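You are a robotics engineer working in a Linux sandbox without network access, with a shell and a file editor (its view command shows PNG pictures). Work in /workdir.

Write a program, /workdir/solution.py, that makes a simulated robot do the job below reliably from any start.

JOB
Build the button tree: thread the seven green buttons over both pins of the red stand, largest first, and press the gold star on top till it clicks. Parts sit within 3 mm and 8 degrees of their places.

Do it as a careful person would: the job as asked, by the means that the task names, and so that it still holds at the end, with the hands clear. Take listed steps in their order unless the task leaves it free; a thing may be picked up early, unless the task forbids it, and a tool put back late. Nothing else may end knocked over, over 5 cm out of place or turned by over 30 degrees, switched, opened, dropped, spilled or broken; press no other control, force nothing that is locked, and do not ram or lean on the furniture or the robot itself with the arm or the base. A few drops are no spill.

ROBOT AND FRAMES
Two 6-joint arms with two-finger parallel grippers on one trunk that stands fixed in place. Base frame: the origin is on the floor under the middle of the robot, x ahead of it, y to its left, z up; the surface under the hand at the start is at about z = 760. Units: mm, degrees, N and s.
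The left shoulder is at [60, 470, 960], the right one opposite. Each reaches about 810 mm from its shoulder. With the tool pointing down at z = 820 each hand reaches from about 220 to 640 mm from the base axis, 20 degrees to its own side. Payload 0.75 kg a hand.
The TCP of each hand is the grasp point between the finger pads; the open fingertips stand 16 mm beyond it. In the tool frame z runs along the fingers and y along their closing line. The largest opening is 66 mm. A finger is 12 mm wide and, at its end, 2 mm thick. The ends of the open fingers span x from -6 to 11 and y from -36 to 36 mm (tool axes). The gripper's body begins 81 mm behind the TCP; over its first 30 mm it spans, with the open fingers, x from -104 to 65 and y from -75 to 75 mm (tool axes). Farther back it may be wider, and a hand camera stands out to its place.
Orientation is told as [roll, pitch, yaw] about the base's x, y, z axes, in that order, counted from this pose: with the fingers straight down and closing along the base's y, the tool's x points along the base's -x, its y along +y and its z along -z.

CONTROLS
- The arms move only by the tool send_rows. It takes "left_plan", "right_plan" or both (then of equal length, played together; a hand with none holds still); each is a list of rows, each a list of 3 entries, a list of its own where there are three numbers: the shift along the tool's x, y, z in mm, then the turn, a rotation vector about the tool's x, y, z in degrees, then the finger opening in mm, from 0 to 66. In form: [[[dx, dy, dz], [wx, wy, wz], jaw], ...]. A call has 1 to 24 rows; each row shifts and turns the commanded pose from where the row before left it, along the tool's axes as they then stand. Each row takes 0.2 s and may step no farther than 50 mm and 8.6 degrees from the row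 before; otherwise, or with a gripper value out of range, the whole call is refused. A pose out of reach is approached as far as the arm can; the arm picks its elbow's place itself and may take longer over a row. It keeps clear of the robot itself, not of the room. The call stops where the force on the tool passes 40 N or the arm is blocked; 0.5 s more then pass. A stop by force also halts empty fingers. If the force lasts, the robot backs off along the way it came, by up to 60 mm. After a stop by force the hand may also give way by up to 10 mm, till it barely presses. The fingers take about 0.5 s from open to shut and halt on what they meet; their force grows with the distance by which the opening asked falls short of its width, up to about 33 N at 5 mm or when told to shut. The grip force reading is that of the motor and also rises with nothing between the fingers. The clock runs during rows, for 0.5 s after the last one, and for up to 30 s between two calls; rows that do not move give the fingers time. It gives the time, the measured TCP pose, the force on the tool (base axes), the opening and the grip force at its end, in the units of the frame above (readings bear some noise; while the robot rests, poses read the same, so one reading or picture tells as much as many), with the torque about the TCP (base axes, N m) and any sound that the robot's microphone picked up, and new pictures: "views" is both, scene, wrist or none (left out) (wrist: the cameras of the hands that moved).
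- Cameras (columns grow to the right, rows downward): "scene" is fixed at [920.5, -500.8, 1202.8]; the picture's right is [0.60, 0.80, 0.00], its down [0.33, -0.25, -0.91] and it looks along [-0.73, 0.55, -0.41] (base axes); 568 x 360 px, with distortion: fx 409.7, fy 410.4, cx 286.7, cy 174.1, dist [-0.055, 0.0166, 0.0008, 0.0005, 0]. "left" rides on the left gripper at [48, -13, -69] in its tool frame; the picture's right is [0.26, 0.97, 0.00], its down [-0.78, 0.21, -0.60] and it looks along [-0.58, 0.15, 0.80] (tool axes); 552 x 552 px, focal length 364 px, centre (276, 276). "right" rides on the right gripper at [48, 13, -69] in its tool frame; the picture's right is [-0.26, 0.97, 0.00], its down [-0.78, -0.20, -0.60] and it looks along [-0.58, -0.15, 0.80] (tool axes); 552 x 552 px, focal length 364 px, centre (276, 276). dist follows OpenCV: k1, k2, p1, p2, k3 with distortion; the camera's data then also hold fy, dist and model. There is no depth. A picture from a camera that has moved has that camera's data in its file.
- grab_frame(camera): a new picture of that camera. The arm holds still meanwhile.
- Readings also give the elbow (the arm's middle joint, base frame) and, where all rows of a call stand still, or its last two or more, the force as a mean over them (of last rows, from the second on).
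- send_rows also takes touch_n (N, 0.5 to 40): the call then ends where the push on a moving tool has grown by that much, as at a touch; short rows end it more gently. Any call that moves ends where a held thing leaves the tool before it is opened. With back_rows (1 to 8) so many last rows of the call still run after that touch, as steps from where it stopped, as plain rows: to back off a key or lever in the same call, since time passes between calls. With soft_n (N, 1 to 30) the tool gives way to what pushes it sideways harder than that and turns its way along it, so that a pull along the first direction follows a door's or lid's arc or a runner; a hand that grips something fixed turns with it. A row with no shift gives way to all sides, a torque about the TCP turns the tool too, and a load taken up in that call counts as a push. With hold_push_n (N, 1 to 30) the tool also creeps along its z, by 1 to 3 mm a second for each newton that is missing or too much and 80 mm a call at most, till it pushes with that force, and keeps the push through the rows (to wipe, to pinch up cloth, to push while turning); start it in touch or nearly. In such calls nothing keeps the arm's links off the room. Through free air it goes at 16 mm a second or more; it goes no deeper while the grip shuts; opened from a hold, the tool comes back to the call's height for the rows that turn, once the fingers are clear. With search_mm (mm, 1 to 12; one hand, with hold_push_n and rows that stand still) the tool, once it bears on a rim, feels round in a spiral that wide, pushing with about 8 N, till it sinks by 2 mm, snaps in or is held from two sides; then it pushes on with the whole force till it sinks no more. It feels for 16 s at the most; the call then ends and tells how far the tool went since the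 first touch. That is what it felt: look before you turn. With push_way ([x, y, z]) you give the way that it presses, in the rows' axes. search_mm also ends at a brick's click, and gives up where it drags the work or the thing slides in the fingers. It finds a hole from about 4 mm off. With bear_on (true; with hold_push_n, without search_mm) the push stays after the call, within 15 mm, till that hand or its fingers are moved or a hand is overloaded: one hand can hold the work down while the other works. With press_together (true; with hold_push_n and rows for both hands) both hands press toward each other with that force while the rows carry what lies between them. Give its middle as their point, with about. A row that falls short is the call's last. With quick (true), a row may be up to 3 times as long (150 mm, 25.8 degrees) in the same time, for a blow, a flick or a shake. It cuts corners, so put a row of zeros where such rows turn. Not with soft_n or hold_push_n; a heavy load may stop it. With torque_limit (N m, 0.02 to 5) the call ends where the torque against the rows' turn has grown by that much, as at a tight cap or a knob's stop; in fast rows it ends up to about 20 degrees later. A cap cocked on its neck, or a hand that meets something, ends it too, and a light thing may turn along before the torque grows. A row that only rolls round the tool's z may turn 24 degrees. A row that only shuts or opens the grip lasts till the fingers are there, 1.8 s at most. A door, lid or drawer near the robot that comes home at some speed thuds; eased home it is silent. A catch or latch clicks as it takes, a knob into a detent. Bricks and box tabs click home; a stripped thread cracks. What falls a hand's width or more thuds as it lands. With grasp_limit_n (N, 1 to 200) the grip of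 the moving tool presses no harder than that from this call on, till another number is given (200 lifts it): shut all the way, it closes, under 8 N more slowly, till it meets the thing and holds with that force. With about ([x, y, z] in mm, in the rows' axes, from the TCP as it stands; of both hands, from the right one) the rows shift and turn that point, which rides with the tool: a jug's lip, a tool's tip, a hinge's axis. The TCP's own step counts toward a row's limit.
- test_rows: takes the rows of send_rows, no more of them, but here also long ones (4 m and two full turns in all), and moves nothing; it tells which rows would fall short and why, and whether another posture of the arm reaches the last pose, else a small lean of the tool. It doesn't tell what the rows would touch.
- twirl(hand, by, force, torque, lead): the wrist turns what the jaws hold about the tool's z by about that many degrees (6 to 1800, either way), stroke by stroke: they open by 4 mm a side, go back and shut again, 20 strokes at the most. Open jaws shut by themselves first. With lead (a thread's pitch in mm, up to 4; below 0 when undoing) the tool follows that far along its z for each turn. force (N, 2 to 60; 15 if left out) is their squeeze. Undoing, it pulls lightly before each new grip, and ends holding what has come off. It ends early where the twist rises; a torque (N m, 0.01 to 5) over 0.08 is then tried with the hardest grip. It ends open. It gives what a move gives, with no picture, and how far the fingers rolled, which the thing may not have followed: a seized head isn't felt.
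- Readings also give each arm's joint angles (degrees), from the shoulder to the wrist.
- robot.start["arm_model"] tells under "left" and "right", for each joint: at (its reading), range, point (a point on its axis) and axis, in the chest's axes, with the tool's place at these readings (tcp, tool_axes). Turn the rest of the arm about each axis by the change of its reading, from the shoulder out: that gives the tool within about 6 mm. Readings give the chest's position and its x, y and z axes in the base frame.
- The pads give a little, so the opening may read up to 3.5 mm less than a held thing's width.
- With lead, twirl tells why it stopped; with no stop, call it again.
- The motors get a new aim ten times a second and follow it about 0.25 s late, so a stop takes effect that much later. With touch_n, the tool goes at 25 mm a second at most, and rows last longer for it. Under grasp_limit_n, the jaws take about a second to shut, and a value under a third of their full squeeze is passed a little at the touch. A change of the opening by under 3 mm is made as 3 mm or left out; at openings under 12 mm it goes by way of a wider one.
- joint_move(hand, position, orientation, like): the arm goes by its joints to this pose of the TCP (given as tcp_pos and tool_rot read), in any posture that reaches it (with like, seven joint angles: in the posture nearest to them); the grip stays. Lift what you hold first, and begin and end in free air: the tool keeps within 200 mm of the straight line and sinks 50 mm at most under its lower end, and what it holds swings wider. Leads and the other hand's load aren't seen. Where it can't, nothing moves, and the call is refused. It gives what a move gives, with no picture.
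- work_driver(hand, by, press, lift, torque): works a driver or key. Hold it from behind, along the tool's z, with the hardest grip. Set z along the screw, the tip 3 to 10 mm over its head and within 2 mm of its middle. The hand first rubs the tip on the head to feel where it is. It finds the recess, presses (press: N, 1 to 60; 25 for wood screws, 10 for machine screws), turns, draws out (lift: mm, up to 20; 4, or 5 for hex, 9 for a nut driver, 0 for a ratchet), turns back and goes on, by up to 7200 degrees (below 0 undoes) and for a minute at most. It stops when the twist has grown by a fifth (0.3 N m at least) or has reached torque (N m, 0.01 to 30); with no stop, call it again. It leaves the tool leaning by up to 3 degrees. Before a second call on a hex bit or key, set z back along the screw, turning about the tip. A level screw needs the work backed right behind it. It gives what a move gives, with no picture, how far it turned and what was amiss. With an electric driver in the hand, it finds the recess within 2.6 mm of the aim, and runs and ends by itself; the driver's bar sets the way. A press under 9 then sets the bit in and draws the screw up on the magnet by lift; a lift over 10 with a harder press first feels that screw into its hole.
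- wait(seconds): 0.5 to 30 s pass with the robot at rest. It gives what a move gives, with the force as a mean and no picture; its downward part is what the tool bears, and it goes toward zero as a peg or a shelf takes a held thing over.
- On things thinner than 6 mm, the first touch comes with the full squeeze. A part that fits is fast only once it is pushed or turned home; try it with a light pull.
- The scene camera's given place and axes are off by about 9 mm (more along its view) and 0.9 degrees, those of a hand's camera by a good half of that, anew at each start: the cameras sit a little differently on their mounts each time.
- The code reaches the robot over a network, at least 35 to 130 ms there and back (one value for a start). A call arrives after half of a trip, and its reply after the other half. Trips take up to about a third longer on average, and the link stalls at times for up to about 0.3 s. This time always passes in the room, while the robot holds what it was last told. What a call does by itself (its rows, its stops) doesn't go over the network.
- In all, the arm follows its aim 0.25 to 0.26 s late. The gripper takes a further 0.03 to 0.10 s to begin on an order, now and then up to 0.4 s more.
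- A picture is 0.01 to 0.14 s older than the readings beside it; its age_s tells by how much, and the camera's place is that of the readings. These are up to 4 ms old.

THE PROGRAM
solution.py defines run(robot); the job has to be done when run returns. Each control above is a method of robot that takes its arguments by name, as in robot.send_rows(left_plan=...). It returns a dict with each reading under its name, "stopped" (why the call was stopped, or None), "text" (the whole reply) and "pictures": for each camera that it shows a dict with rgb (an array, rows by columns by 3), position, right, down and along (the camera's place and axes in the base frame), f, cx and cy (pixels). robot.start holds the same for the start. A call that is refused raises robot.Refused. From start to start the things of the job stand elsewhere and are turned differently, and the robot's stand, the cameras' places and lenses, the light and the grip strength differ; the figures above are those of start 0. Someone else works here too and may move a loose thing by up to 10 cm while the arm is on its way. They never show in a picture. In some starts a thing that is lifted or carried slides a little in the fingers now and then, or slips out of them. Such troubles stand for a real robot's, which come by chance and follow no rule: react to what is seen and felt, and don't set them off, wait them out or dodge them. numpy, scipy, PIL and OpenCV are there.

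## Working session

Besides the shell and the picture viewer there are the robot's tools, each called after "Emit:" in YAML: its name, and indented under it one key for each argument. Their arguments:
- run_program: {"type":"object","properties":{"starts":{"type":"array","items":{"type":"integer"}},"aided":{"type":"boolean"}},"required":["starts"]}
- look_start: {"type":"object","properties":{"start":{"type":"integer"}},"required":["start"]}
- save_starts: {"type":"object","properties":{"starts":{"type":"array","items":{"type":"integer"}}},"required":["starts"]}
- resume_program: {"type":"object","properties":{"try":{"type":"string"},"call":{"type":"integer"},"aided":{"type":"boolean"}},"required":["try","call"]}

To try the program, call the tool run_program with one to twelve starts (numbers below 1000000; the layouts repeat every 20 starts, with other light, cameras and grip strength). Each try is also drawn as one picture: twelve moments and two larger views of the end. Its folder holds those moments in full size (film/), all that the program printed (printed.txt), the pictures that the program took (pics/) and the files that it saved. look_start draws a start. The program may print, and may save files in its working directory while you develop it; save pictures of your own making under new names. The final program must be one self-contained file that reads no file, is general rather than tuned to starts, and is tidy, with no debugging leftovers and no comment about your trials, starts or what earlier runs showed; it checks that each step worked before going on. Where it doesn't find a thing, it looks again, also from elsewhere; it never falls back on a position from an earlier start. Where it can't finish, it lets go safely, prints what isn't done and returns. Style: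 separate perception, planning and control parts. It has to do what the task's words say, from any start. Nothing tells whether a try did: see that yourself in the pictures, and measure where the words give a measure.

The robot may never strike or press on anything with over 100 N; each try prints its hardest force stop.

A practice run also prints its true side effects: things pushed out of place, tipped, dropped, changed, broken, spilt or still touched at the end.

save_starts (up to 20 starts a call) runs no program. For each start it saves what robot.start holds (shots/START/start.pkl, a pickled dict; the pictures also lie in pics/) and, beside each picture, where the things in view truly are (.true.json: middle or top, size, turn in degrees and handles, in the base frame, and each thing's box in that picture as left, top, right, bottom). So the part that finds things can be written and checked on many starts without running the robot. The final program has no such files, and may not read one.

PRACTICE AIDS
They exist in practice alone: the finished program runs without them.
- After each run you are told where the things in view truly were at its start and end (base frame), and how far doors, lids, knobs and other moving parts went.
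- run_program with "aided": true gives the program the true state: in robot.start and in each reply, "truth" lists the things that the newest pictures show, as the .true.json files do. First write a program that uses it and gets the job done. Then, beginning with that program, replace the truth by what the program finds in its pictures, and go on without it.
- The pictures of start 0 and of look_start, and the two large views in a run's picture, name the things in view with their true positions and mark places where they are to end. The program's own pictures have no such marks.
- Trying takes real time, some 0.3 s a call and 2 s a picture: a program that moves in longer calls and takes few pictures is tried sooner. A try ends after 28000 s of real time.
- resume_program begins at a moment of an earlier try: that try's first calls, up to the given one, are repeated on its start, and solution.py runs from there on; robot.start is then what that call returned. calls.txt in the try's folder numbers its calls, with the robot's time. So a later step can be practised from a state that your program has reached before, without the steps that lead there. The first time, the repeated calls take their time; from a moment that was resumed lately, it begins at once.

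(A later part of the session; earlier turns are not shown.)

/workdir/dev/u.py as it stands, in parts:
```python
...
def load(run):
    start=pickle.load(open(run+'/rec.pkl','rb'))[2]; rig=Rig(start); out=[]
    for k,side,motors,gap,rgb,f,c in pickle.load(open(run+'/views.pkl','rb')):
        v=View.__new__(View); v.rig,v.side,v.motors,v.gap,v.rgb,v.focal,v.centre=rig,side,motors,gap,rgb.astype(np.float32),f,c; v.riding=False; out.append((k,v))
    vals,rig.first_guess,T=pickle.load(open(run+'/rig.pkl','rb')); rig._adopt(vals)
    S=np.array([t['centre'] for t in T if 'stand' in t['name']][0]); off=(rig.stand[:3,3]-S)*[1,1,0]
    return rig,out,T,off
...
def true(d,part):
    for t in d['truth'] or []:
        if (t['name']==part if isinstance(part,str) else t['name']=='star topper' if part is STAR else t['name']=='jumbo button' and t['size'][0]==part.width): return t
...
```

View /workdir/dev/m.png

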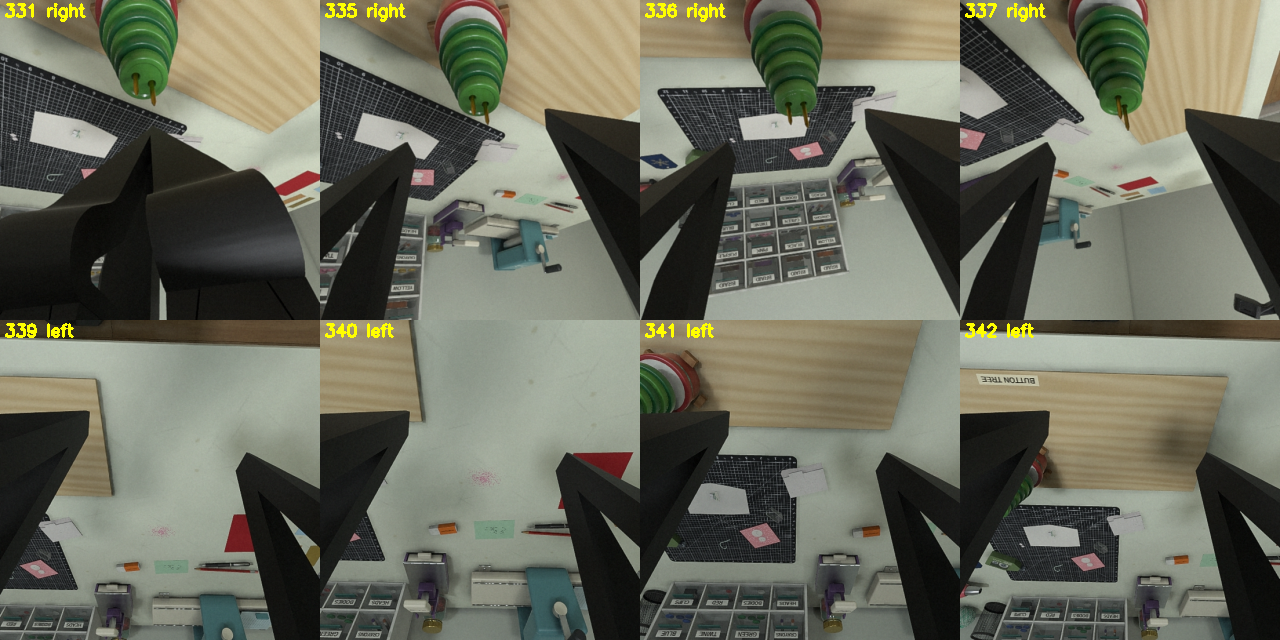

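```bash
cd /workdir; cat dev/t10.py; cat dev/u.py; python3 - <<'E'
import glob,json,numpy as np
P=[];S=[]
for s in range(20):
    seen={}
    for f in glob.glob(f'shots/{s}/**/*.true.json',recursive=True):
        d=json.load(open(f)); d=d if isinstance(d,list) else d.get('things',d)
        for t in d:
            if t['name'] in('jumbo button','star topper'): seen[(t['name'],t['size'][0])]=t['centre']
            if t['name']=='tree stand': st=t['centre']
    P+=[np.r_[np.array(v[:2])-st[:2],v] for v in seen.values()]; S.append(st)
P=np.array(P); print(P.min(0),P.max(0)); print(np.array(S)[:,:2].tolist())
E
```

```text
from u import *
import json
# offline planning on the true layouts
def layout(n):
    start=pickle.load(open(f'shots/{n}/start.pkl','rb')); T={}
    for f in glob.glob(f'shots/{n}/pics/*.true.json'):
        j=json.load(open(f)); j=j if isinstance(j,list) else j.get('things',j.get('truth'))
        for t in j:
            if t['name'] in ('jumbo button','star topper','tree stand'): T[t['name'][:4],int(t['size'][0])]=t
    rig=Rig(start); S=np.array(T['tree',68]['centre']); rig.stand=frame([S[0],S[1],769]); pl=Planner(rig); pl.main='left' if S[1]>0 else 'right'
    for p in PARTS:
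        t=T['star',40] if p is STAR else T['jumb',p.width]; c=np.array(t['centre'])
        if p is STAR:
            R=rotation((t['yaw']+YAW)*UP)@rotation([0,-t['tilt'],0]); pl.loose[p]=frame(c-R@[0,0,25],R)
        else:
            d=c-S; e=[(d[0]-65,[1,0]),(-145-d[0],[-1,0]),(d[1]-310,[0,1]),(-310-d[1],[0,-1])]; o=max(e,key=lambda q:q[0])[1]
            pl.loose[p]=frame(c,rotation(np.cross(UP,[*o,0])*t['tilt'])@rotation((t['yaw']-90)*UP))
    return rig,pl
YAW=90
def lean(P): return np.degrees(np.arctan2(-P[2,0],-P[2,2]))
if __name__=='__main__':
  for n in range(int(sys.argv[1]),int(sys.argv[2])):
    rig,pl=layout(n); line='%2d %s '%(n,pl.main[0]); t0=time.time()
    for p in PARTS:
        line+='| %d:'%p.width
        for k in range(3):
            plan=pl.plan(p)
            if plan is None: line+=' NONE'; break
            m=pl._merit(plan.side,p,(pl.loose[p]@inverse(plan.hold))[None],plan.width)[0]
            line+=' %s%d(%d)'%(plan.side[0],round(np.degrees(np.arccos(-plan.hold[2,2]))),m)+('' if plan.width==p.width else 'w%d'%plan.width)
            if plan.spot is None: line+='(%d)'%pl.threading(p,plan.hold[None])[0][0]; break
            pl.loose[p]=plan.spot
        del pl.loose[p]; pl.stacked.append(p)
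    print(line,'%.0fs'%(time.time()-t0))
import sys,pickle,time,glob; sys.path[:0]=['/workdir','/workdir/dev']
from core import *; import rec,core
np.set_printoptions(precision=2,suppress=True,linewidth=170)
def load(run):
    start=pickle.load(open(run+'/rec.pkl','rb'))[2]; rig=Rig(start); out=[]
    for k,side,motors,gap,rgb,f,c in pickle.load(open(run+'/views.pkl','rb')):
        v=View.__new__(View); v.rig,v.side,v.motors,v.gap,v.rgb,v.focal,v.centre=rig,side,motors,gap,rgb.astype(np.float32),f,c; v.riding=False; out.append((k,v))
    vals,rig.first_guess,T=pickle.load(open(run+'/rig.pkl','rb')); rig._adopt(vals)
    S=np.array([t['centre'] for t in T if 'stand' in t['name']][0]); off=(rig.stand[:3,3]-S)*[1,1,0]
    return rig,out,T,off
def crop(v,c,half,size=300,bodies=(),pts=()):
    c=np.round(c); im=cv2.getRectSubPix(np.ascontiguousarray(v.rgb),(2*half,2*half),(float(c[0])+.5,float(c[1])+.5)); k=size/2/half
    im=cv2.resize(np.clip(im,0,255).astype(np.uint8),(size,size),interpolation=cv2.INTER_CUBIC)
    P=[outline(v,pose,solids)[1] for pose,solids in bodies]+list(pts)
    for px in P:
        for p in px: cv2.circle(im,tuple(np.round((p-c-.5+half)*k-.5).astype(int)),1,(255,0,255),-1)
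    return im
def sheet(ims,cols,name='dev/m.png'):
    ims=list(ims)
    while len(ims)%cols: ims.append(ims[0]*0)
    cv2.imwrite(name,np.vstack([np.hstack(ims[i:i+cols]) for i in range(0,len(ims),cols)])[...,::-1])
def cases(run,name):
    start,values,first,out=pickle.load(open(run+'/cases.pkl','rb')); rig=Rig(start); rig.first_guess=first; rig._adopt(values)
    for d in out:
        if d['name']==name:
            d['view']=View(rig,d['side'],d['motors'],d['gap'],d['pic']); d['part']=[p for p in PARTS if p.width==d.get('width',PARTS[d.get('stacked',0)].width)][0]; yield d
def dataset(run,*names):
    start,values,first,out=pickle.load(open(run+'/set.pkl','rb')); rig=Rig(start); rig.first_guess=first; rig._adopt(values)
    def unpack(x):
        if isinstance(x,dict) and 'view' in x: return View(rig,x['side'],x['motors'],x['gap'],x['pic'])
        if isinstance(x,dict) and 'part' in x: return [p for p in PARTS if p.width==x['part']][0]
        return [unpack(y) for y in x] if isinstance(x,list) else x
    for d in out:
        if d['name'] in names: yield dict(d,a=unpack(d['a']),rig=rig,run=run)
def true(d,part):
    for t in d['truth'] or []:
        if (t['name']==part if isinstance(part,str) else t['name']=='star topper' if part is STAR else t['name']=='jumbo button' and t['size'][0]==part.width): return t
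def zoom(v,part,pose,label,S=320,gamma=.6):
    c=v.project(pose,part.middle); h=v.focal*(part.reach+5)/transform(inverse(v.camera)@pose,part.middle)[2]
    M=np.array([[S/2/h,0,S/2-S/2/h*c[0]],[0,S/2/h,S/2-S/2/h*c[1]]])
    im=cv2.warpAffine(np.uint8(255*(v.rgb.clip(0,255)/255)**gamma),M,(S,S),flags=cv2.INTER_CUBIC)
    for f in [silhouette(part),*holes(part)]:
        for p in outline(v,pose,f.solids)[1]: cv2.circle(im,tuple(np.int32(M@np.r_[p,1])),1,(255,0,255),-1)
    cv2.putText(im,label,(4,16),0,.5,(255,255,0),2); return im
RUNS=sorted(r[:-8] for r in glob.glob('/workdir/runs/*/set.pkl'))
[-167. -332.  248. -437.  769.] [ 92. 319. 557. 378. 779.]
[[465.0, -100.0], [465.0, -50.0], [415.0, -50.0], [465.0, 50.0], [465.0, -100.0], [415.0, 50.0], [465.0, 100.0], [465.0, -100.0], [415.0, -50.0], [415.0, -150.0], [415.0, 50.0], [415.0, -100.0], [515.0, 50.0], [465.0, -100.0], [465.0, 100.0], [515.0, -50.0], [465.0, -100.0], [415.0, -50.0], [415.0, 0.0], [415.0, -150.0]]
```

```bash
cd /workdir; cat > dev/moves.py <<'E'
import sys,glob,pickle,numpy as np
for d in sorted(sum((glob.glob(f'runs/{a}_start*') for a in sys.argv[1:]),[])):
    f=open(d+'/rec.pkl','rb'); n=-1; last={}; out=[]
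    while True:
        try: name,k,r=pickle.load(f)
        except EOFError: break
        n+=1
        if not isinstance(r,dict): continue
        tcp=[np.array(r[s+'_tcp_pos']) for s in('left','right')]; gap=[r[s+'_finger_gap'] for s in('left','right')]
        for t in r.get('truth',[]):
            key=(t['name'],t['size'][0] if 'size' in t else 0); c=np.array(t.get('centre',t.get('top',[0,0,0])),float)
            near=min(np.linalg.norm(c-p) for p in tcp)
            if key in last:
                c0,n0,near0,t0=last[key]
                if np.linalg.norm(c-c0)>8 and near0>30 and near>30 and c[2]<800 and c0[2]<800 and key[0] in('jumbo button','star topper') or np.linalg.norm(c-c0)>8 and key[0] not in('jumbo button','star topper'):
                    out.append(f"{key[0][:12]}{key[1]:.0f} calls {n0}-{n} by {np.linalg.norm(c-c0):.0f} turn {t.get('yaw',0)-t0:.0f} near {near0:.0f}/{near:.0f}")
            last[key]=c,n,near,t.get('yaw',0)
    print(d[5:],out,flush=True)
E
python3 dev/moves.py 012 013 014 016
```

```text
012_start0 ['foam square 6 calls 12-12 by 26 turn 0 near 355/358', 'foam square 6 calls 12-25 by 32 turn 0 near 358/237', 'foam square 6 calls 25-25 by 32 turn 0 near 239/242', 'foam square 6 calls 26-26 by 39 turn 0 near 216/217', 'foam square 6 calls 26-27 by 33 turn 0 near 217/210', 'foam square 6 calls 27-27 by 39 turn 0 near 211/212', 'foam square 6 calls 27-28 by 33 turn 0 near 212/209', 'foam square 6 calls 28-28 by 39 turn 0 near 210/211', 'foam square 6 calls 28-29 by 33 turn 0 near 211/208', 'foam square 6 calls 29-29 by 39 turn 0 near 209/210', 'foam square 6 calls 29-30 by 33 turn 0 near 210/208', 'foam square 6 calls 30-30 by 39 turn 0 near 209/210', 'foam square 6 calls 30-31 by 33 turn 0 near 210/215', 'peeled backi6 calls 32-32 by 9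 turn 66 near 338/344', 'peeled backi6 calls 32-33 by 9 turn -66 near 344/333', 'peeled backi6 calls 33-33 by 9 turn 66 near 333/338', 'peeled backi6 calls 33-34 by 9 turn -66 near 338/328', 'peeled backi6 calls 34-34 by 9 turn 66 near 328/333', 'peeled backi6 calls 34-35 by 9 turn -66 near 333/317', 'peeled backi6 calls 35-35 by 9 turn 66 near 317/323', 'peeled backi6 calls 35-36 by 9 turn -66 near 323/293', 'peeled backi6 calls 36-36 by 9 turn 66 near 293/299', 'peeled backi6 calls 36-37 by 9 turn -66 near 299/293', 'peeled backi6 calls 37-37 by 9 turn 66 near 293/299', 'peeled backi6 calls 37-38 by 9 turn -66 near 299/293', 'peeled backi6 calls 38-38 by 9 turn 66 near 293/299', 'peeled backi6 calls 38-39 by 9 turn -66 near 299/318', 'peeled backi6 calls 39-39 by 9 turn 66 near 318/324', 'peeled backi6 calls 39-48 by 9 turn -66 near 324/193', 'peeled backi6 calls 48-48 by 9 turn 66 near 193/200', 'peeled backi6 calls 48-49 by 9 turn -66 near 200/338', 'peeled backi6 calls 49-49 by 9 turn 66 near 338/343', 'peeled backi6 calls 49-50 by 9 turn -66 near 343/331', 'peeled backi6 calls 50-50 by 9 turn 66 near 331/336', 'peeled backi6 calls 50-51 by 9 turn -66 near 336/328', 'peeled backi6 calls 51-51 by 9 turn 66 near 328/333', 'peeled backi6 calls 51-52 by 9 turn -66 near 333/324', 'peeled backi6 calls 52-52 by 9 turn 66 near 324/330', 'peeled backi6 calls 52-53 by 9 turn -66 near 330/334', 'peeled backi6 calls 53-53 by 9 turn 66 near 334/340', 'peeled backi6 calls 53-54 by 9 turn -66 near 340/329', 'peeled backi6 calls 54-54 by 9 turn 66 near 329/335', 'peeled backi6 calls 54-55 by 9 turn -66 near 335/328', 'peeled backi6 calls 55-55 by 9 turn 66 near 328/334', 'peeled backi6 calls 55-56 by 9 turn -66 near 334/326', 'peeled backi6 calls 56-56 by 9 turn 66 near 326/332', 'peeled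 backi6 calls 56-57 by 9 turn -66 near 332/328', 'peeled backi6 calls 57-57 by 9 turn 66 near 328/334', 'peeled backi6 calls 57-58 by 9 turn -66 near 334/327', 'peeled backi6 calls 58-58 by 9 turn 66 near 327/333', 'peeled backi6 calls 58-59 by 9 turn -66 near 333/319', 'peeled backi6 calls 59-59 by 9 turn 66 near 319/325', 'peeled backi6 calls 59-60 by 9 turn -66 near 325/297', 'peeled backi6 calls 60-60 by 9 turn 66 near 297/303', 'peeled backi6 calls 60-61 by 9 turn -66 near 303/296', 'peeled backi6 calls 61-61 by 9 turn 66 near 296/302', 'peeled backi6 calls 61-62 by 9 turn -66 near 302/297', 'peeled backi6 calls 62-62 by 9 turn 66 near 297/303', 'peeled backi6 calls 62-63 by 9 turn -66 near 303/325', 'peeled backi6 calls 63-63 by 9 turn 66 near 325/331', 'peeled backi6 calls 63-71 by 9 turn -66 near 331/335', 'peeled backi6 calls 71-71 by 9 turn 66 near 335/340', 'peeled backi6 calls 71-72 by 9 turn -66 near 340/333', 'peeled backi6 calls 72-72 by 9 turn 66 near 333/339', 'peeled backi6 calls 72-73 by 9 turn -66 near 339/327', 'peeled backi6 calls 73-73 by 9 turn 66 near 327/332', 'peeled backi6 calls 73-74 by 9 turn -66 near 332/324', 'peeled backi6 calls 74-74 by 9 turn 66 near 324/329', 'peeled backi6 calls 74-75 by 9 turn -66 near 329/339', 'peeled backi6 calls 75-75 by 9 turn 66 near 339/344', 'peeled backi6 calls 75-76 by 9 turn -66 near 344/334', 'peeled backi6 calls 76-76 by 9 turn 66 near 334/339', 'peeled backi6 calls 76-77 by 9 turn -66 near 339/328', 'peeled backi6 calls 77-77 by 9 turn 66 near 328/333', 'peeled backi6 calls 77-78 by 9 turn -66 near 333/317', 'peeled backi6 calls 78-78 by 9 turn 66 near 317/323', 'peeled backi6 calls 78-79 by 9 turn -66 near 323/298', 'peeled backi6 calls 79-79 by 9 turn 66 near 298/304', 'peeled backi6 calls 79-80 by 9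 turn -66 near 304/298', 'peeled backi6 calls 80-80 by 9 turn 66 near 298/304', 'peeled backi6 calls 80-81 by 9 turn -66 near 304/297', 'peeled backi6 calls 81-81 by 9 turn 66 near 297/303', 'peeled backi6 calls 81-82 by 9 turn -66 near 303/324', 'peeled backi6 calls 82-82 by 9 turn 66 near 324/329', 'peeled backi6 calls 82-92 by 9 turn -66 near 329/336', 'peeled backi6 calls 92-92 by 9 turn 66 near 336/341', 'peeled backi6 calls 92-93 by 9 turn -66 near 341/330', 'peeled backi6 calls 93-93 by 9 turn 66 near 330/336', 'peeled backi6 calls 93-94 by 9 turn -66 near 336/327', 'peeled backi6 calls 94-94 by 9 turn 66 near 327/332', 'peeled backi6 calls 94-95 by 9 turn -66 near 332/328', 'peeled backi6 calls 95-95 by 9 turn 66 near 328/334', 'peeled backi6 calls 95-96 by 9 turn -66 near 334/330', 'peeled backi6 calls 96-96 by 9 turn 66 near 330/335', 'peeled backi6 calls 96-97 by 9 turn -66 near 335/329', 'peeled backi6 calls 97-97 by 9 turn 66 near 329/335', 'peeled backi6 calls 97-98 by 9 turn -66 near 335/320', 'peeled backi6 calls 98-98 by 9 turn 66 near 320/326', 'peeled backi6 calls 98-99 by 9 turn -66 near 326/305', 'peeled backi6 calls 99-99 by 9 turn 66 near 305/311', 'peeled backi6 calls 99-100 by 9 turn -66 near 311/304', 'peeled backi6 calls 100-100 by 9 turn 66 near 304/310', 'peeled backi6 calls 100-101 by 9 turn -66 near 310/304', 'peeled backi6 calls 101-101 by 9 turn 66 near 304/310', 'peeled backi6 calls 101-102 by 9 turn -66 near 310/334', 'peeled backi6 calls 102-102 by 9 turn 66 near 334/340', 'peeled backi6 calls 102-111 by 9 turn -66 near 340/429', 'peeled backi6 calls 124-124 by 9 turn 66 near 339/344', 'peeled backi6 calls 124-125 by 9 turn -66 near 344/334', 'peeled backi6 calls 125-125 by 9 turn 66 near 334/340', 'peeled backi6 calls 125-126 by 9 turn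 -66 near 340/330', 'peeled backi6 calls 126-126 by 9 turn 66 near 330/335', 'peeled backi6 calls 126-127 by 9 turn -66 near 335/321', 'peeled backi6 calls 127-127 by 9 turn 66 near 321/326', 'peeled backi6 calls 127-128 by 9 turn -66 near 326/307', 'peeled backi6 calls 128-128 by 9 turn 66 near 307/313', 'peeled backi6 calls 128-129 by 9 turn -66 near 313/307', 'peeled backi6 calls 129-129 by 9 turn 66 near 307/313', 'peeled backi6 calls 129-130 by 9 turn -66 near 313/307', 'peeled backi6 calls 130-130 by 9 turn 66 near 307/312', 'peeled backi6 calls 130-131 by 9 turn -66 near 312/338', 'peeled backi6 calls 131-131 by 9 turn 66 near 338/344', 'foam square 6 calls 31-133 by 46 turn 0 near 215/171', 'foam square 6 calls 133-133 by 9 turn 0 near 171/176', 'foam square6 calls 133-133 by 9 turn 0 near 171/176', 'foam square 6 calls 133-134 by 20 turn 0 near 176/199', 'foam square 6 calls 134-134 by 13 turn 0 near 202/204', 'foam square 6 calls 134-135 by 31 turn 0 near 207/132']
012_start2 ['foam square 6 calls 4-4 by 39 turn 0 near 312/313', 'foam square 6 calls 4-12 by 46 turn 0 near 313/340', 'foam square 6 calls 12-12 by 33 turn 0 near 342/345', 'foam square 6 calls 12-33 by 9 turn 0 near 345/294', 'foam square 6 calls 33-33 by 14 turn 0 near 294/295', 'foam square 6 calls 33-33 by 14 turn 0 near 297/296', 'foam square 6 calls 33-33 by 9 turn 0 near 296/299', 'foam square 6 calls 33-34 by 13 turn 0 near 299/289', 'foam square 6 calls 34-34 by 14 turn 0 near 289/289', 'foam square 6 calls 34-34 by 9 turn 0 near 289/291', 'foam square 6 calls 34-34 by 14 turn 0 near 291/291', 'foam square 6 calls 34-34 by 9 turn 0 near 291/293', 'foam square 6 calls 34-35 by 13 turn 0 near 293/285', 'foam square 6 calls 35-35 by 14 turn 0 near 285/285', 'foam square 6 calls 35-35 by 9 turn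 0 near 285/287', 'foam square 6 calls 35-35 by 14 turn 0 near 287/287', 'foam square 6 calls 35-35 by 9 turn 0 near 287/290', 'foam square 6 calls 36-36 by 14 turn 0 near 285/286', 'foam square 6 calls 36-36 by 14 turn 0 near 288/287', 'foam square 6 calls 36-36 by 9 turn 0 near 287/290', 'foam square 6 calls 36-37 by 13 turn 0 near 290/286', 'foam square 6 calls 37-37 by 14 turn 0 near 286/286', 'foam square 6 calls 37-37 by 9 turn 0 near 286/288', 'foam square 6 calls 37-37 by 14 turn 0 near 288/288', 'foam square 6 calls 37-37 by 9 turn 0 near 288/290', 'foam square 6 calls 37-38 by 13 turn 0 near 290/285', 'foam square 6 calls 38-38 by 14 turn 0 near 285/285', 'foam square 6 calls 38-38 by 9 turn 0 near 285/287', 'foam square 6 calls 38-38 by 14 turn 0 near 287/287', 'foam square 6 calls 38-38 by 9 turn 0 near 287/290', 'foam square 6 calls 38-39 by 13 turn 0 near 290/275', 'foam square 6 calls 39-39 by 14 turn 0 near 275/275', 'foam square 6 calls 39-39 by 9 turn 0 near 275/277', 'foam square 6 calls 39-39 by 14 turn 0 near 277/277', 'foam square 6 calls 39-39 by 9 turn 0 near 277/279', 'foam square 6 calls 40-40 by 14 turn 0 near 240/241', 'foam square 6 calls 40-40 by 14 turn 0 near 243/243', 'foam square 6 calls 40-40 by 9 turn 0 near 243/246', 'foam square 6 calls 41-41 by 14 turn 0 near 239/240', 'foam square 6 calls 41-41 by 14 turn 0 near 242/242', 'foam square 6 calls 41-41 by 9 turn 0 near 242/245', 'foam square 6 calls 42-42 by 14 turn 0 near 239/239', 'foam square 6 calls 42-42 by 14 turn 0 near 242/242', 'foam square 6 calls 42-42 by 9 turn 0 near 242/244', 'foam square 6 calls 42-43 by 13 turn 0 near 244/271', 'foam square 6 calls 43-43 by 14 turn 0 near 271/272', 'foam square 6 calls 43-43 by 9 turn 0 near 272/274', 'foam square 6 calls 43-43 by 14 turn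 0 near 274/275', 'foam square 6 calls 43-45 by 52 turn 0 near 275/136', 'foam square 6 calls 45-45 by 8 turn 0 near 153/154', 'foam square 6 calls 45-46 by 38 turn 0 near 154/134', 'foam square 6 calls 46-46 by 14 turn 0 near 146/151', 'foam square 6 calls 46-46 by 8 turn 0 near 151/151', 'foam square 6 calls 46-47 by 26 turn 0 near 151/110', 'foam square 6 calls 47-48 by 19 turn 0 near 120/102', 'foam square6 calls 47-48 by 20 turn 0 near 121/102', 'foam square 6 calls 48-49 by 19 turn 0 near 112/97', 'foam square6 calls 48-49 by 20 turn 0 near 113/97', 'foam square 6 calls 49-50 by 19 turn 0 near 108/97', 'foam square6 calls 49-50 by 20 turn 0 near 109/97', 'foam square 6 calls 50-51 by 19 turn 0 near 108/97', 'foam square6 calls 50-51 by 20 turn 0 near 109/98', 'foam square 6 calls 51-52 by 25 turn 0 near 109/108', 'foam square6 calls 51-52 by 26 turn 0 near 109/109', 'foam square 6 calls 52-53 by 39 turn 0 near 118/309', 'foam square 6 calls 53-53 by 33 turn 0 near 312/314', 'foam square 6 calls 53-54 by 9 turn 0 near 314/294', 'foam square 6 calls 54-54 by 33 turn 0 near 298/300', 'foam square 6 calls 54-55 by 9 turn 0 near 300/290', 'foam square 6 calls 55-55 by 33 turn 0 near 293/295', 'foam square 6 calls 55-56 by 9 turn 0 near 296/291', 'foam square 6 calls 56-56 by 33 turn 0 near 295/297', 'foam square 6 calls 56-57 by 9 turn 0 near 297/292', 'foam square 6 calls 57-57 by 33 turn 0 near 296/298', 'foam square 6 calls 57-58 by 9 turn 0 near 298/292', 'foam square 6 calls 58-58 by 33 turn 0 near 296/298', 'foam square 6 calls 58-59 by 9 turn 0 near 298/298', 'foam square 6 calls 59-59 by 33 turn 0 near 301/303', 'foam square 6 calls 131-131 by 14 turn 0 near 294/294', 'foam square 6 calls 131-131 by 9 turn 0 near 294/296', 'foam square 6 calls 131-131 by 14 turn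 0 near 296/296', 'foam square 6 calls 131-132 by 26 turn 0 near 299/286', 'foam square 6 calls 132-132 by 14 turn 0 near 286/286', 'foam square 6 calls 132-132 by 9 turn 0 near 286/288', 'foam square 6 calls 132-132 by 14 turn 0 near 288/288', 'foam square 6 calls 132-133 by 13 turn 0 near 291/282', 'foam square 6 calls 133-133 by 14 turn 0 near 282/283', 'foam square 6 calls 133-133 by 14 turn 0 near 285/285', 'foam square 6 calls 133-134 by 13 turn 0 near 288/273', 'foam square 6 calls 134-134 by 14 turn 0 near 273/273', 'foam square 6 calls 134-134 by 14 turn 0 near 275/275', 'foam square 6 calls 134-135 by 13 turn 0 near 278/257', 'foam square 6 calls 135-135 by 14 turn 0 near 257/257', 'foam square 6 calls 135-135 by 14 turn 0 near 259/259', 'foam square 6 calls 135-136 by 13 turn 0 near 262/256', 'foam square 6 calls 136-136 by 14 turn 0 near 256/256', 'foam square 6 calls 136-136 by 14 turn 0 near 259/259', 'foam square 6 calls 136-137 by 13 turn 0 near 262/256', 'foam square 6 calls 137-137 by 14 turn 0 near 256/256', 'foam square 6 calls 137-137 by 14 turn 0 near 259/259', 'foam square 6 calls 137-138 by 39 turn 0 near 262/325', 'peeled backi6 calls 141-141 by 9 turn 66 near 279/287', 'peeled backi6 calls 141-142 by 9 turn -66 near 287/276', 'peeled backi6 calls 142-142 by 9 turn 66 near 276/284', 'peeled backi6 calls 142-143 by 9 turn -66 near 284/275', 'peeled backi6 calls 143-143 by 9 turn 66 near 275/283', 'peeled backi6 calls 143-144 by 9 turn -66 near 283/275', 'peeled backi6 calls 144-144 by 9 turn 66 near 275/283', 'foam square 6 calls 138-158 by 38 turn 0 near 328/205', 'foam square6 calls 52-158 by 20 turn 0 near 119/206', 'foam square 6 calls 158-158 by 8 turn 0 near 205/207', 'foam square 6 calls 158-158 by 14 turn 0 near 207/208', 'foam square 6 calls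 158-158 by 9 turn 0 near 208/210', 'foam square 6 calls 158-158 by 14 turn 0 near 210/212', 'foam square 6 calls 158-158 by 9 turn 0 near 212/214', 'foam square 6 calls 158-158 by 14 turn 0 near 214/216', 'foam square 6 calls 158-159 by 58 turn 0 near 216/194', 'foam square6 calls 158-159 by 38 turn 0 near 206/194', 'foam square 6 calls 159-159 by 14 turn 0 near 204/206', 'foam square6 calls 159-159 by 38 turn 0 near 194/207', 'peeled backi6 calls 144-181 by 9 turn -66 near 283/339', 'peeled backi6 calls 181-181 by 9 turn 66 near 339/344', 'peeled backi6 calls 181-182 by 9 turn -66 near 344/332', 'peeled backi6 calls 182-182 by 9 turn 66 near 332/338', 'peeled backi6 calls 182-183 by 9 turn -66 near 338/328', 'peeled backi6 calls 183-183 by 9 turn 66 near 328/333', 'peeled backi6 calls 183-184 by 9 turn -66 near 333/324', 'peeled backi6 calls 184-184 by 9 turn 66 near 324/330', 'peeled backi6 calls 184-185 by 9 turn -66 near 330/338', 'peeled backi6 calls 185-185 by 9 turn 66 near 338/343', 'peeled backi6 calls 185-186 by 9 turn -66 near 343/331', 'peeled backi6 calls 186-186 by 9 turn 66 near 331/337', 'peeled backi6 calls 186-187 by 9 turn -66 near 337/328', 'peeled backi6 calls 187-187 by 9 turn 66 near 328/333', 'peeled backi6 calls 187-188 by 9 turn -66 near 333/327', 'peeled backi6 calls 188-188 by 9 turn 66 near 327/332', 'peeled backi6 calls 188-189 by 9 turn -66 near 332/318', 'peeled backi6 calls 189-189 by 9 turn 66 near 318/324', 'peeled backi6 calls 189-190 by 9 turn -66 near 324/315', 'peeled backi6 calls 190-190 by 9 turn 66 near 315/321', 'peeled backi6 calls 190-191 by 9 turn -66 near 321/314', 'peeled backi6 calls 191-191 by 9 turn 66 near 314/320', 'peeled backi6 calls 191-192 by 9 turn -66 near 320/313', 'peeled backi6 calls 192-192 by 9 turn 66 near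 313/319', 'peeled backi6 calls 192-193 by 9 turn -66 near 319/347', 'peeled backi6 calls 236-236 by 9 turn 66 near 350/356']
< truncated lines 3-27 >
...36', 'foam square 6 calls 12-34 by 25 turn 0 near 338/293', 'foam square 6 calls 34-34 by 14 turn 0 near 293/293', 'foam square 6 calls 34-34 by 9 turn 0 near 293/295', 'foam square 6 calls 34-34 by 14 turn 0 near 295/296', 'foam square 6 calls 34-34 by 9 turn 0 near 296/298', 'foam square 6 calls 34-35 by 13 turn 0 near 298/287', 'foam square 6 calls 35-35 by 14 turn 0 near 287/287', 'foam square 6 calls 35-35 by 9 turn 0 near 287/289', 'foam square 6 calls 35-35 by 14 turn 0 near 289/289', 'foam square 6 calls 35-35 by 9 turn 0 near 289/291', 'foam square 6 calls 36-36 by 14 turn 0 near 284/284', 'foam square 6 calls 36-36 by 14 turn 0 near 286/286', 'foam square 6 calls 36-36 by 9 turn 0 near 286/288', 'foam square 6 calls 37-37 by 14 turn 0 near 283/283', 'foam square 6 calls 37-37 by 14 turn 0 near 286/286', 'foam square 6 calls 37-37 by 9 turn 0 near 286/288', 'foam square 6 calls 38-38 by 14 turn 0 near 274/274', 'foam square 6 calls 38-38 by 14 turn 0 near 277/277', 'foam square 6 calls 38-38 by 9 turn 0 near 277/279', 'foam square 6 calls 39-39 by 14 turn 0 near 242/242', 'foam square 6 calls 39-39 by 14 turn 0 near 245/245', 'foam square 6 calls 39-39 by 9 turn 0 near 245/247', 'foam square 6 calls 40-40 by 14 turn 0 near 242/242', 'foam square 6 calls 40-40 by 14 turn 0 near 245/245', 'foam square 6 calls 40-40 by 9 turn 0 near 245/248', 'foam square 6 calls 41-41 by 14 turn 0 near 242/242', 'foam square 6 calls 41-41 by 14 turn 0 near 245/245', 'foam square 6 calls 41-41 by 9 turn 0 near 245/248', 'foam square 6 calls 41-44 by 9 turn 0 near 248/218', 'foam square 6 calls 44-45 by 57 turn 0 near 226/206', 'foam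 square 6 calls 45-45 by 14 turn 0 near 214/215', 'foam square 6 calls 45-45 by 9 turn 0 near 215/217', 'foam square 6 calls 45-45 by 14 turn 0 near 217/217', 'foam square 6 calls 45-47 by 45 turn 0 near 217/230', 'foam square 6 calls 47-47 by 20 turn 0 near 234/236', 'foam square 6 calls 47-47 by 14 turn 0 near 236/236', 'foam square 6 calls 47-48 by 26 turn 0 near 236/192', 'foam square 6 calls 48-48 by 20 turn 0 near 194/195', 'foam square 6 calls 48-48 by 14 turn 0 near 195/196', 'foam square 6 calls 48-48 by 20 turn 0 near 196/196', 'foam square 6 calls 48-49 by 45 turn 0 near 196/177', 'foam square 6 calls 49-49 by 14 turn 0 near 185/186', 'foam square 6 calls 49-49 by 9 turn 0 near 186/188', 'foam square 6 calls 49-49 by 14 turn 0 near 188/188', 'foam square 6 calls 49-50 by 45 turn 0 near 188/172', 'foam square 6 calls 50-50 by 14 turn 0 near 181/181', 'foam square 6 calls 50-50 by 9 turn 0 near 181/184', 'foam square 6 calls 50-50 by 14 turn 0 near 184/184', 'foam square 6 calls 50-51 by 45 turn 0 near 184/173', 'foam square 6 calls 51-51 by 14 turn 0 near 181/182', 'foam square 6 calls 51-51 by 9 turn 0 near 182/184', 'foam square 6 calls 51-51 by 14 turn 0 near 184/184', 'foam square 6 calls 51-52 by 45 turn 0 near 184/170', 'foam square 6 calls 52-52 by 14 turn 0 near 179/179', 'foam square 6 calls 52-52 by 9 turn 0 near 179/182', 'foam square 6 calls 52-52 by 14 turn 0 near 182/182', 'foam square 6 calls 52-53 by 45 turn 0 near 182/167', 'foam square 6 calls 53-53 by 14 turn 0 near 175/176', 'foam square 6 calls 53-53 by 9 turn 0 near 176/178', 'foam square 6 calls 53-53 by 14 turn 0 near 178/178', 'foam square 6 calls 53-54 by 45 turn 0 near 178/167', 'foam square 6 calls 54-54 by 14 turn 0 near 175/176', 'foam square 6 calls 54-54 by 9 turn 0 near 176/178',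 'foam square 6 calls 54-54 by 14 turn 0 near 178/178', 'foam square 6 calls 54-55 by 45 turn 0 near 178/167', 'foam square 6 calls 55-55 by 14 turn 0 near 175/176', 'foam square 6 calls 55-55 by 9 turn 0 near 176/178', 'foam square 6 calls 55-55 by 14 turn 0 near 178/178', 'foam square 6 calls 55-56 by 45 turn 0 near 178/175', 'foam square 6 calls 56-56 by 14 turn 0 near 183/183', 'foam square 6 calls 56-56 by 9 turn 0 near 183/186', 'foam square 6 calls 56-56 by 14 turn 0 near 186/186', 'foam square 6 calls 56-57 by 13 turn 0 near 186/299', 'foam square 6 calls 57-57 by 14 turn 0 near 299/300', 'foam square 6 calls 57-57 by 14 turn 0 near 302/302', 'foam square 6 calls 57-57 by 9 turn 0 near 302/304', 'foam square 6 calls 58-58 by 14 turn 0 near 288/288', 'foam square 6 calls 58-58 by 14 turn 0 near 290/290', 'foam square 6 calls 58-58 by 9 turn 0 near 290/292', 'foam square 6 calls 59-59 by 14 turn 0 near 284/284', 'foam square 6 calls 59-59 by 14 turn 0 near 286/286', 'foam square 6 calls 59-59 by 9 turn 0 near 286/288', 'foam square 6 calls 60-60 by 14 turn 0 near 274/274', 'foam square 6 calls 60-60 by 14 turn 0 near 277/277', 'foam square 6 calls 60-60 by 9 turn 0 near 277/279', 'foam square 6 calls 61-61 by 14 turn 0 near 245/245', 'foam square 6 calls 61-61 by 14 turn 0 near 248/248', 'foam square 6 calls 61-61 by 9 turn 0 near 248/250', 'foam square 6 calls 62-62 by 14 turn 0 near 245/245', 'foam square 6 calls 62-62 by 14 turn 0 near 247/248', 'foam square 6 calls 62-62 by 9 turn 0 near 248/250', 'foam square 6 calls 63-63 by 14 turn 0 near 244/244', 'foam square 6 calls 63-63 by 14 turn 0 near 246/247', 'foam square 6 calls 63-63 by 9 turn 0 near 247/249', 'foam square 6 calls 64-64 by 9 turn 0 near 289/291', 'foam square 6 calls 64-65 by 9 turn 0 near 291/354',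 'foam square 6 calls 65-65 by 58 turn 0 near 355/359', 'foam square 6 calls 65-66 by 33 turn 0 near 359/332', 'foam square 6 calls 66-66 by 38 turn 0 near 333/338', 'foam square 6 calls 66-67 by 27 turn 0 near 338/321', 'foam square 6 calls 67-67 by 52 turn 0 near 322/325', 'foam square 6 calls 67-67 by 52 turn 0 near 326/323', 'foam square 6 calls 67-68 by 19 turn 0 near 323/318', 'foam square 6 calls 68-68 by 52 turn 0 near 319/322', 'foam square 6 calls 68-69 by 27 turn 0 near 322/317', 'foam square 6 calls 69-69 by 52 turn 0 near 318/321', 'foam square 6 calls 69-70 by 27 turn 0 near 320/317', 'foam square 6 calls 70-70 by 52 turn 0 near 318/321', 'foam square 6 calls 70-71 by 27 turn 0 near 320/323', 'foam square 6 calls 71-71 by 52 turn 0 near 324/327', 'foam square 6 calls 71-71 by 52 turn 0 near 327/325', 'foam square 6 calls 72-73 by 19 turn 0 near 313/296', 'foam square 6 calls 73-74 by 19 turn 0 near 304/289', 'foam square 6 calls 74-75 by 19 turn 0 near 297/285', 'foam square 6 calls 75-76 by 19 turn 0 near 293/284', 'foam square 6 calls 76-77 by 19 turn 0 near 292/273', 'foam square 6 calls 77-78 by 19 turn 0 near 282/250', 'foam square 6 calls 78-79 by 19 turn 0 near 259/250', 'foam square 6 calls 79-80 by 19 turn 0 near 259/249', 'foam square 6 calls 80-81 by 19 turn 0 near 259/292', 'foam square 6 calls 81-91 by 19 turn 0 near 301/344', 'foam square 6 calls 91-92 by 19 turn 0 near 354/294', 'foam square 6 calls 92-93 by 19 turn 0 near 302/289', 'foam square 6 calls 93-94 by 19 turn 0 near 297/285', 'foam square 6 calls 94-95 by 19 turn 0 near 293/283', 'foam square 6 calls 95-96 by 19 turn 0 near 292/274', 'foam square 6 calls 96-97 by 19 turn 0 near 283/255', 'foam square 6 calls 97-98 by 19 turn 0 near 264/255', 'foam square 6 calls 98-99 by 19 turn 0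 near 264/256', 'foam square 6 calls 99-100 by 19 turn 0 near 265/298', 'foam square 6 calls 101-101 by 26 turn 0 near 163/168', 'foam square 6 calls 101-101 by 13 turn 0 near 168/168', 'foam square 6 calls 101-102 by 20 turn 0 near 168/140', 'foam square 6 calls 102-102 by 9 turn 0 near 143/148', 'foam square 6 calls 102-103 by 9 turn 0 near 148/115', 'foam square 6 calls 103-104 by 19 turn 0 near 115/106', 'foam square6 calls 103-104 by 19 turn 0 near 115/106', 'foam square 6 calls 104-105 by 19 turn 0 near 106/100', 'foam square6 calls 104-105 by 19 turn 0 near 106/101', 'foam square 6 calls 105-106 by 19 turn 0 near 100/101', 'foam square6 calls 105-106 by 19 turn 0 near 101/101', 'foam square 6 calls 106-107 by 19 turn 0 near 101/113', 'foam square 6 calls 107-107 by 20 turn 0 near 113/119', 'foam square 6 calls 107-107 by 13 turn 0 near 119/119', 'foam square 6 calls 107-108 by 25 turn 0 near 119/299', 'foam square 6 calls 108-108 by 14 turn 0 near 299/299', 'foam square6 calls 107-108 by 14 turn 0 near 113/299', 'foam square6 calls 108-108 by 14 turn 0 near 299/299', 'foam square 6 calls 108-108 by 9 turn 0 near 299/301', 'foam square 6 calls 109-109 by 14 turn 0 near 298/298', 'foam square 6 calls 109-109 by 9 turn 0 near 298/300', 'foam square 6 calls 109-109 by 14 turn 0 near 300/301', 'foam square 6 calls 109-110 by 20 turn 0 near 301/292', 'foam square 6 calls 110-110 by 14 turn 0 near 292/291', 'foam square 6 calls 110-110 by 9 turn 0 near 291/294', 'foam square 6 calls 110-110 by 14 turn 0 near 294/294', 'foam square 6 calls 110-110 by 9 turn 0 near 294/296', 'foam square 6 calls 110-111 by 13 turn 0 near 296/286', 'foam square 6 calls 111-111 by 14 turn 0 near 286/286', 'foam square 6 calls 111-111 by 9 turn 0 near 286/288', 'foam square 6 calls 111-111 by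 14 turn 0 near 288/288', 'foam square 6 calls 111-111 by 9 turn 0 near 288/290', 'foam square 6 calls 111-112 by 13 turn 0 near 290/285', 'foam square 6 calls 112-112 by 14 turn 0 near 285/285', 'foam square 6 calls 112-112 by 9 turn 0 near 285/287', 'foam square 6 calls 112-112 by 14 turn 0 near 287/287', 'foam square 6 calls 112-112 by 9 turn 0 near 287/289', 'foam square 6 calls 113-113 by 14 turn 0 near 275/276', 'foam square 6 calls 113-113 by 14 turn 0 near 278/278', 'foam square 6 calls 113-113 by 9 turn 0 near 278/280', 'foam square 6 calls 114-114 by 14 turn 0 near 261/262', 'foam square 6 calls 114-114 by 14 turn 0 near 264/264', 'foam square 6 calls 114-114 by 9 turn 0 near 264/266', 'foam square 6 calls 115-115 by 14 turn 0 near 261/262', 'foam square 6 calls 115-115 by 14 turn 0 near 264/264', 'foam square 6 calls 115-115 by 9 turn 0 near 264/266', 'foam square 6 calls 116-116 by 14 turn 0 near 261/262', 'foam square 6 calls 116-116 by 14 turn 0 near 264/264', 'foam square 6 calls 116-116 by 9 turn 0 near 264/266', 'foam square 6 calls 116-117 by 13 turn 0 near 266/304', 'foam square 6 calls 117-117 by 14 turn 0 near 304/304', 'foam square 6 calls 117-126 by 13 turn 0 near 310/296', 'foam square 6 calls 126-127 by 19 turn 0 near 305/296', 'foam square 6 calls 127-128 by 19 turn 0 near 305/288', 'foam square 6 calls 128-129 by 19 turn 0 near 297/282', 'foam square 6 calls 129-130 by 19 turn 0 near 291/273', 'foam square 6 calls 130-131 by 19 turn 0 near 282/263', 'foam square 6 calls 131-132 by 19 turn 0 near 272/262', 'foam square 6 calls 132-133 by 19 turn 0 near 271/261', 'foam square 6 calls 133-134 by 19 turn 0 near 270/307', 'foam square 6 calls 134-150 by 32 turn 0 near 315/300', 'foam square 6 calls 150-150 by 14 turn 0 near 300/300', 'foam square 6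 calls 150-150 by 9 turn 0 near 300/302', 'foam square 6 calls 150-150 by 14 turn 0 near 302/302', 'foam square 6 calls 150-151 by 20 turn 0 near 302/291', 'foam square 6 calls 151-151 by 14 turn 0 near 291/291', 'foam square 6 calls 151-151 by 9 turn 0 near 291/293', 'foam square 6 calls 151-151 by 14 turn 0 near 293/293', 'foam square 6 calls 151-152 by 20 turn 0 near 293/288', 'foam square 6 calls 152-152 by 14 turn 0 near 288/287', 'foam square 6 calls 152-152 by 9 turn 0 near 287/290', 'foam square 6 calls 152-152 by 14 turn 0 near 290/290', 'foam square 6 calls 152-153 by 20 turn 0 near 290/279', 'foam square 6 calls 153-153 by 14 turn 0 near 279/278', 'foam square 6 calls 153-153 by 9 turn 0 near 278/281', 'foam square 6 calls 153-153 by 14 turn 0 near 281/280', 'foam square 6 calls 153-154 by 20 turn 0 near 280/272', 'foam square 6 calls 154-154 by 14 turn 0 near 272/272', 'foam square 6 calls 154-154 by 9 turn 0 near 272/274', 'foam square 6 calls 154-154 by 14 turn 0 near 274/274', 'foam square 6 calls 154-155 by 20 turn 0 near 274/272', 'foam square 6 calls 155-155 by 14 turn 0 near 272/272', 'foam square 6 calls 155-155 by 9 turn 0 near 272/274', 'foam square 6 calls 155-155 by 14 turn 0 near 274/274', 'foam square 6 calls 155-156 by 20 turn 0 near 274/272', 'foam square 6 calls 156-156 by 14 turn 0 near 272/272', 'foam square 6 calls 156-156 by 9 turn 0 near 272/274', 'foam square 6 calls 156-156 by 14 turn 0 near 274/274', 'foam square 6 calls 156-161 by 32 turn 0 near 274/322', 'foam square 6 calls 161-161 by 20 turn 0 near 322/327', 'foam square 6 calls 161-166 by 12 turn 0 near 327/344', 'foam square 6 calls 166-166 by 14 turn 0 near 344/345', 'foam square 6 calls 166-166 by 20 turn 0 near 345/346', 'foam square 6 calls 166-166 by 9 turn 0 near 348/350',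 'foam square 6 calls 166-176 by 25 turn 0 near 350/240', 'foam square 6 calls 176-176 by 9 turn 0 near 244/245', 'foam square 6 calls 177-177 by 20 turn 0 near 254/256', 'foam square 6 calls 177-178 by 45 turn 0 near 257/212', 'foam square6 calls 108-178 by 46 turn 0 near 299/212', 'foam square 6 calls 179-197 by 39 turn 0 near 216/300', 'foam square 6 calls 197-197 by 9 turn 0 near 302/307', 'foam square 6 calls 197-198 by 9 turn 0 near 307/286', 'foam square6 calls 179-198 by 33 turn 0 near 217/287', 'foam square 6 calls 198-198 by 9 turn 0 near 286/293', 'foam square6 calls 198-198 by 9 turn 0 near 287/293', 'foam square 6 calls 198-199 by 14 turn 0 near 293/282', 'foam square6 calls 198-199 by 14 turn 0 near 293/282', 'foam square 6 calls 199-199 by 9 turn 0 near 282/288', 'foam square6 calls 199-199 by 9 turn 0 near 282/288', 'foam square 6 calls 199-200 by 14 turn 0 near 289/280', 'foam square6 calls 199-200 by 14 turn 0 near 289/280', 'foam square 6 calls 200-200 by 9 turn 0 near 280/286', 'foam square6 calls 200-200 by 9 turn 0 near 280/286', 'foam square 6 calls 200-201 by 14 turn 0 near 287/280', 'foam square6 calls 200-201 by 14 turn 0 near 287/280', 'foam square 6 calls 201-201 by 9 turn 0 near 280/286', 'foam square6 calls 201-201 by 9 turn 0 near 280/286', 'foam square6 calls 201-202 by 14 turn 0 near 287/285', 'foam square6 calls 202-202 by 9 turn 0 near 285/292', 'foam square6 calls 202-203 by 14 turn 0 near 292/329', 'foam square6 calls 203-203 by 9 turn 0 near 329/336']
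016_start712345 ['foam square 6 calls 3-3 by 8 turn 0 near 319/319', 'foam square 6 calls 4-15 by 20 turn 0 near 326/345', 'foam square 6 calls 15-15 by 33 turn 0 near 348/349', 'foam square 6 calls 15-18 by 9 turn 0 near 349/293', 'foam square 6 calls 18-18 by 20 turn 0 near 295/296', 'foam square 6 calls 18-18 by 20 turn 0 near 297/297', 'foam square 6 calls 18-18 by 14 turn 0 near 297/298', 'foam square 6 calls 22-22 by 14 turn 0 near 299/301', 'foam square 6 calls 22-22 by 20 turn 0 near 301/301', 'foam square 6 calls 22-22 by 14 turn 0 near 301/302', 'peeled backi6 calls 27-27 by 9 turn 66 near 267/275', 'foam square 6 calls 22-59 by 14 turn 0 near 302/266', 'foam square 6 calls 59-59 by 9 turn 0 near 269/271']
```

```bash
cd /workdir; sed -i "s/        for t in r.get('truth',\[\]):/        for t in [t for t in r.get('truth',[]) if t['name'] in('jumbo button','star topper','tree stand','button tree board')]:/; s/print(d\[5:\],out,flush=True)/out and print(d[5:],out[:3],flush=True)/" dev/moves.py; python3 dev/moves.py 012 013 014 016 | cut -c1-220 | head -32
```

```text
012_start4 ['jumbo button46 calls 74-75 by 58 turn 2 near 70/95']
012_start5 ['jumbo button58 calls 38-39 by 81 turn 0 near 443/121', 'jumbo button58 calls 39-40 by 8 turn 0 near 121/55']
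013_start10 ['jumbo button40 calls 118-119 by 55 turn 0 near 70/95']
013_start7 ['jumbo button25 calls 145-146 by 83 turn 1 near 405/88']
014_start15 ['jumbo button40 calls 86-87 by 10 turn 0 near 31/31']
014_start16 ['jumbo button52 calls 49-50 by 54 turn 0 near 63/71']
016_start1021 ['jumbo button58 calls 24-25 by 76 turn 5 near 71/115']
016_start16 ['jumbo button30 calls 158-159 by 81 turn 1 near 67/93']
```

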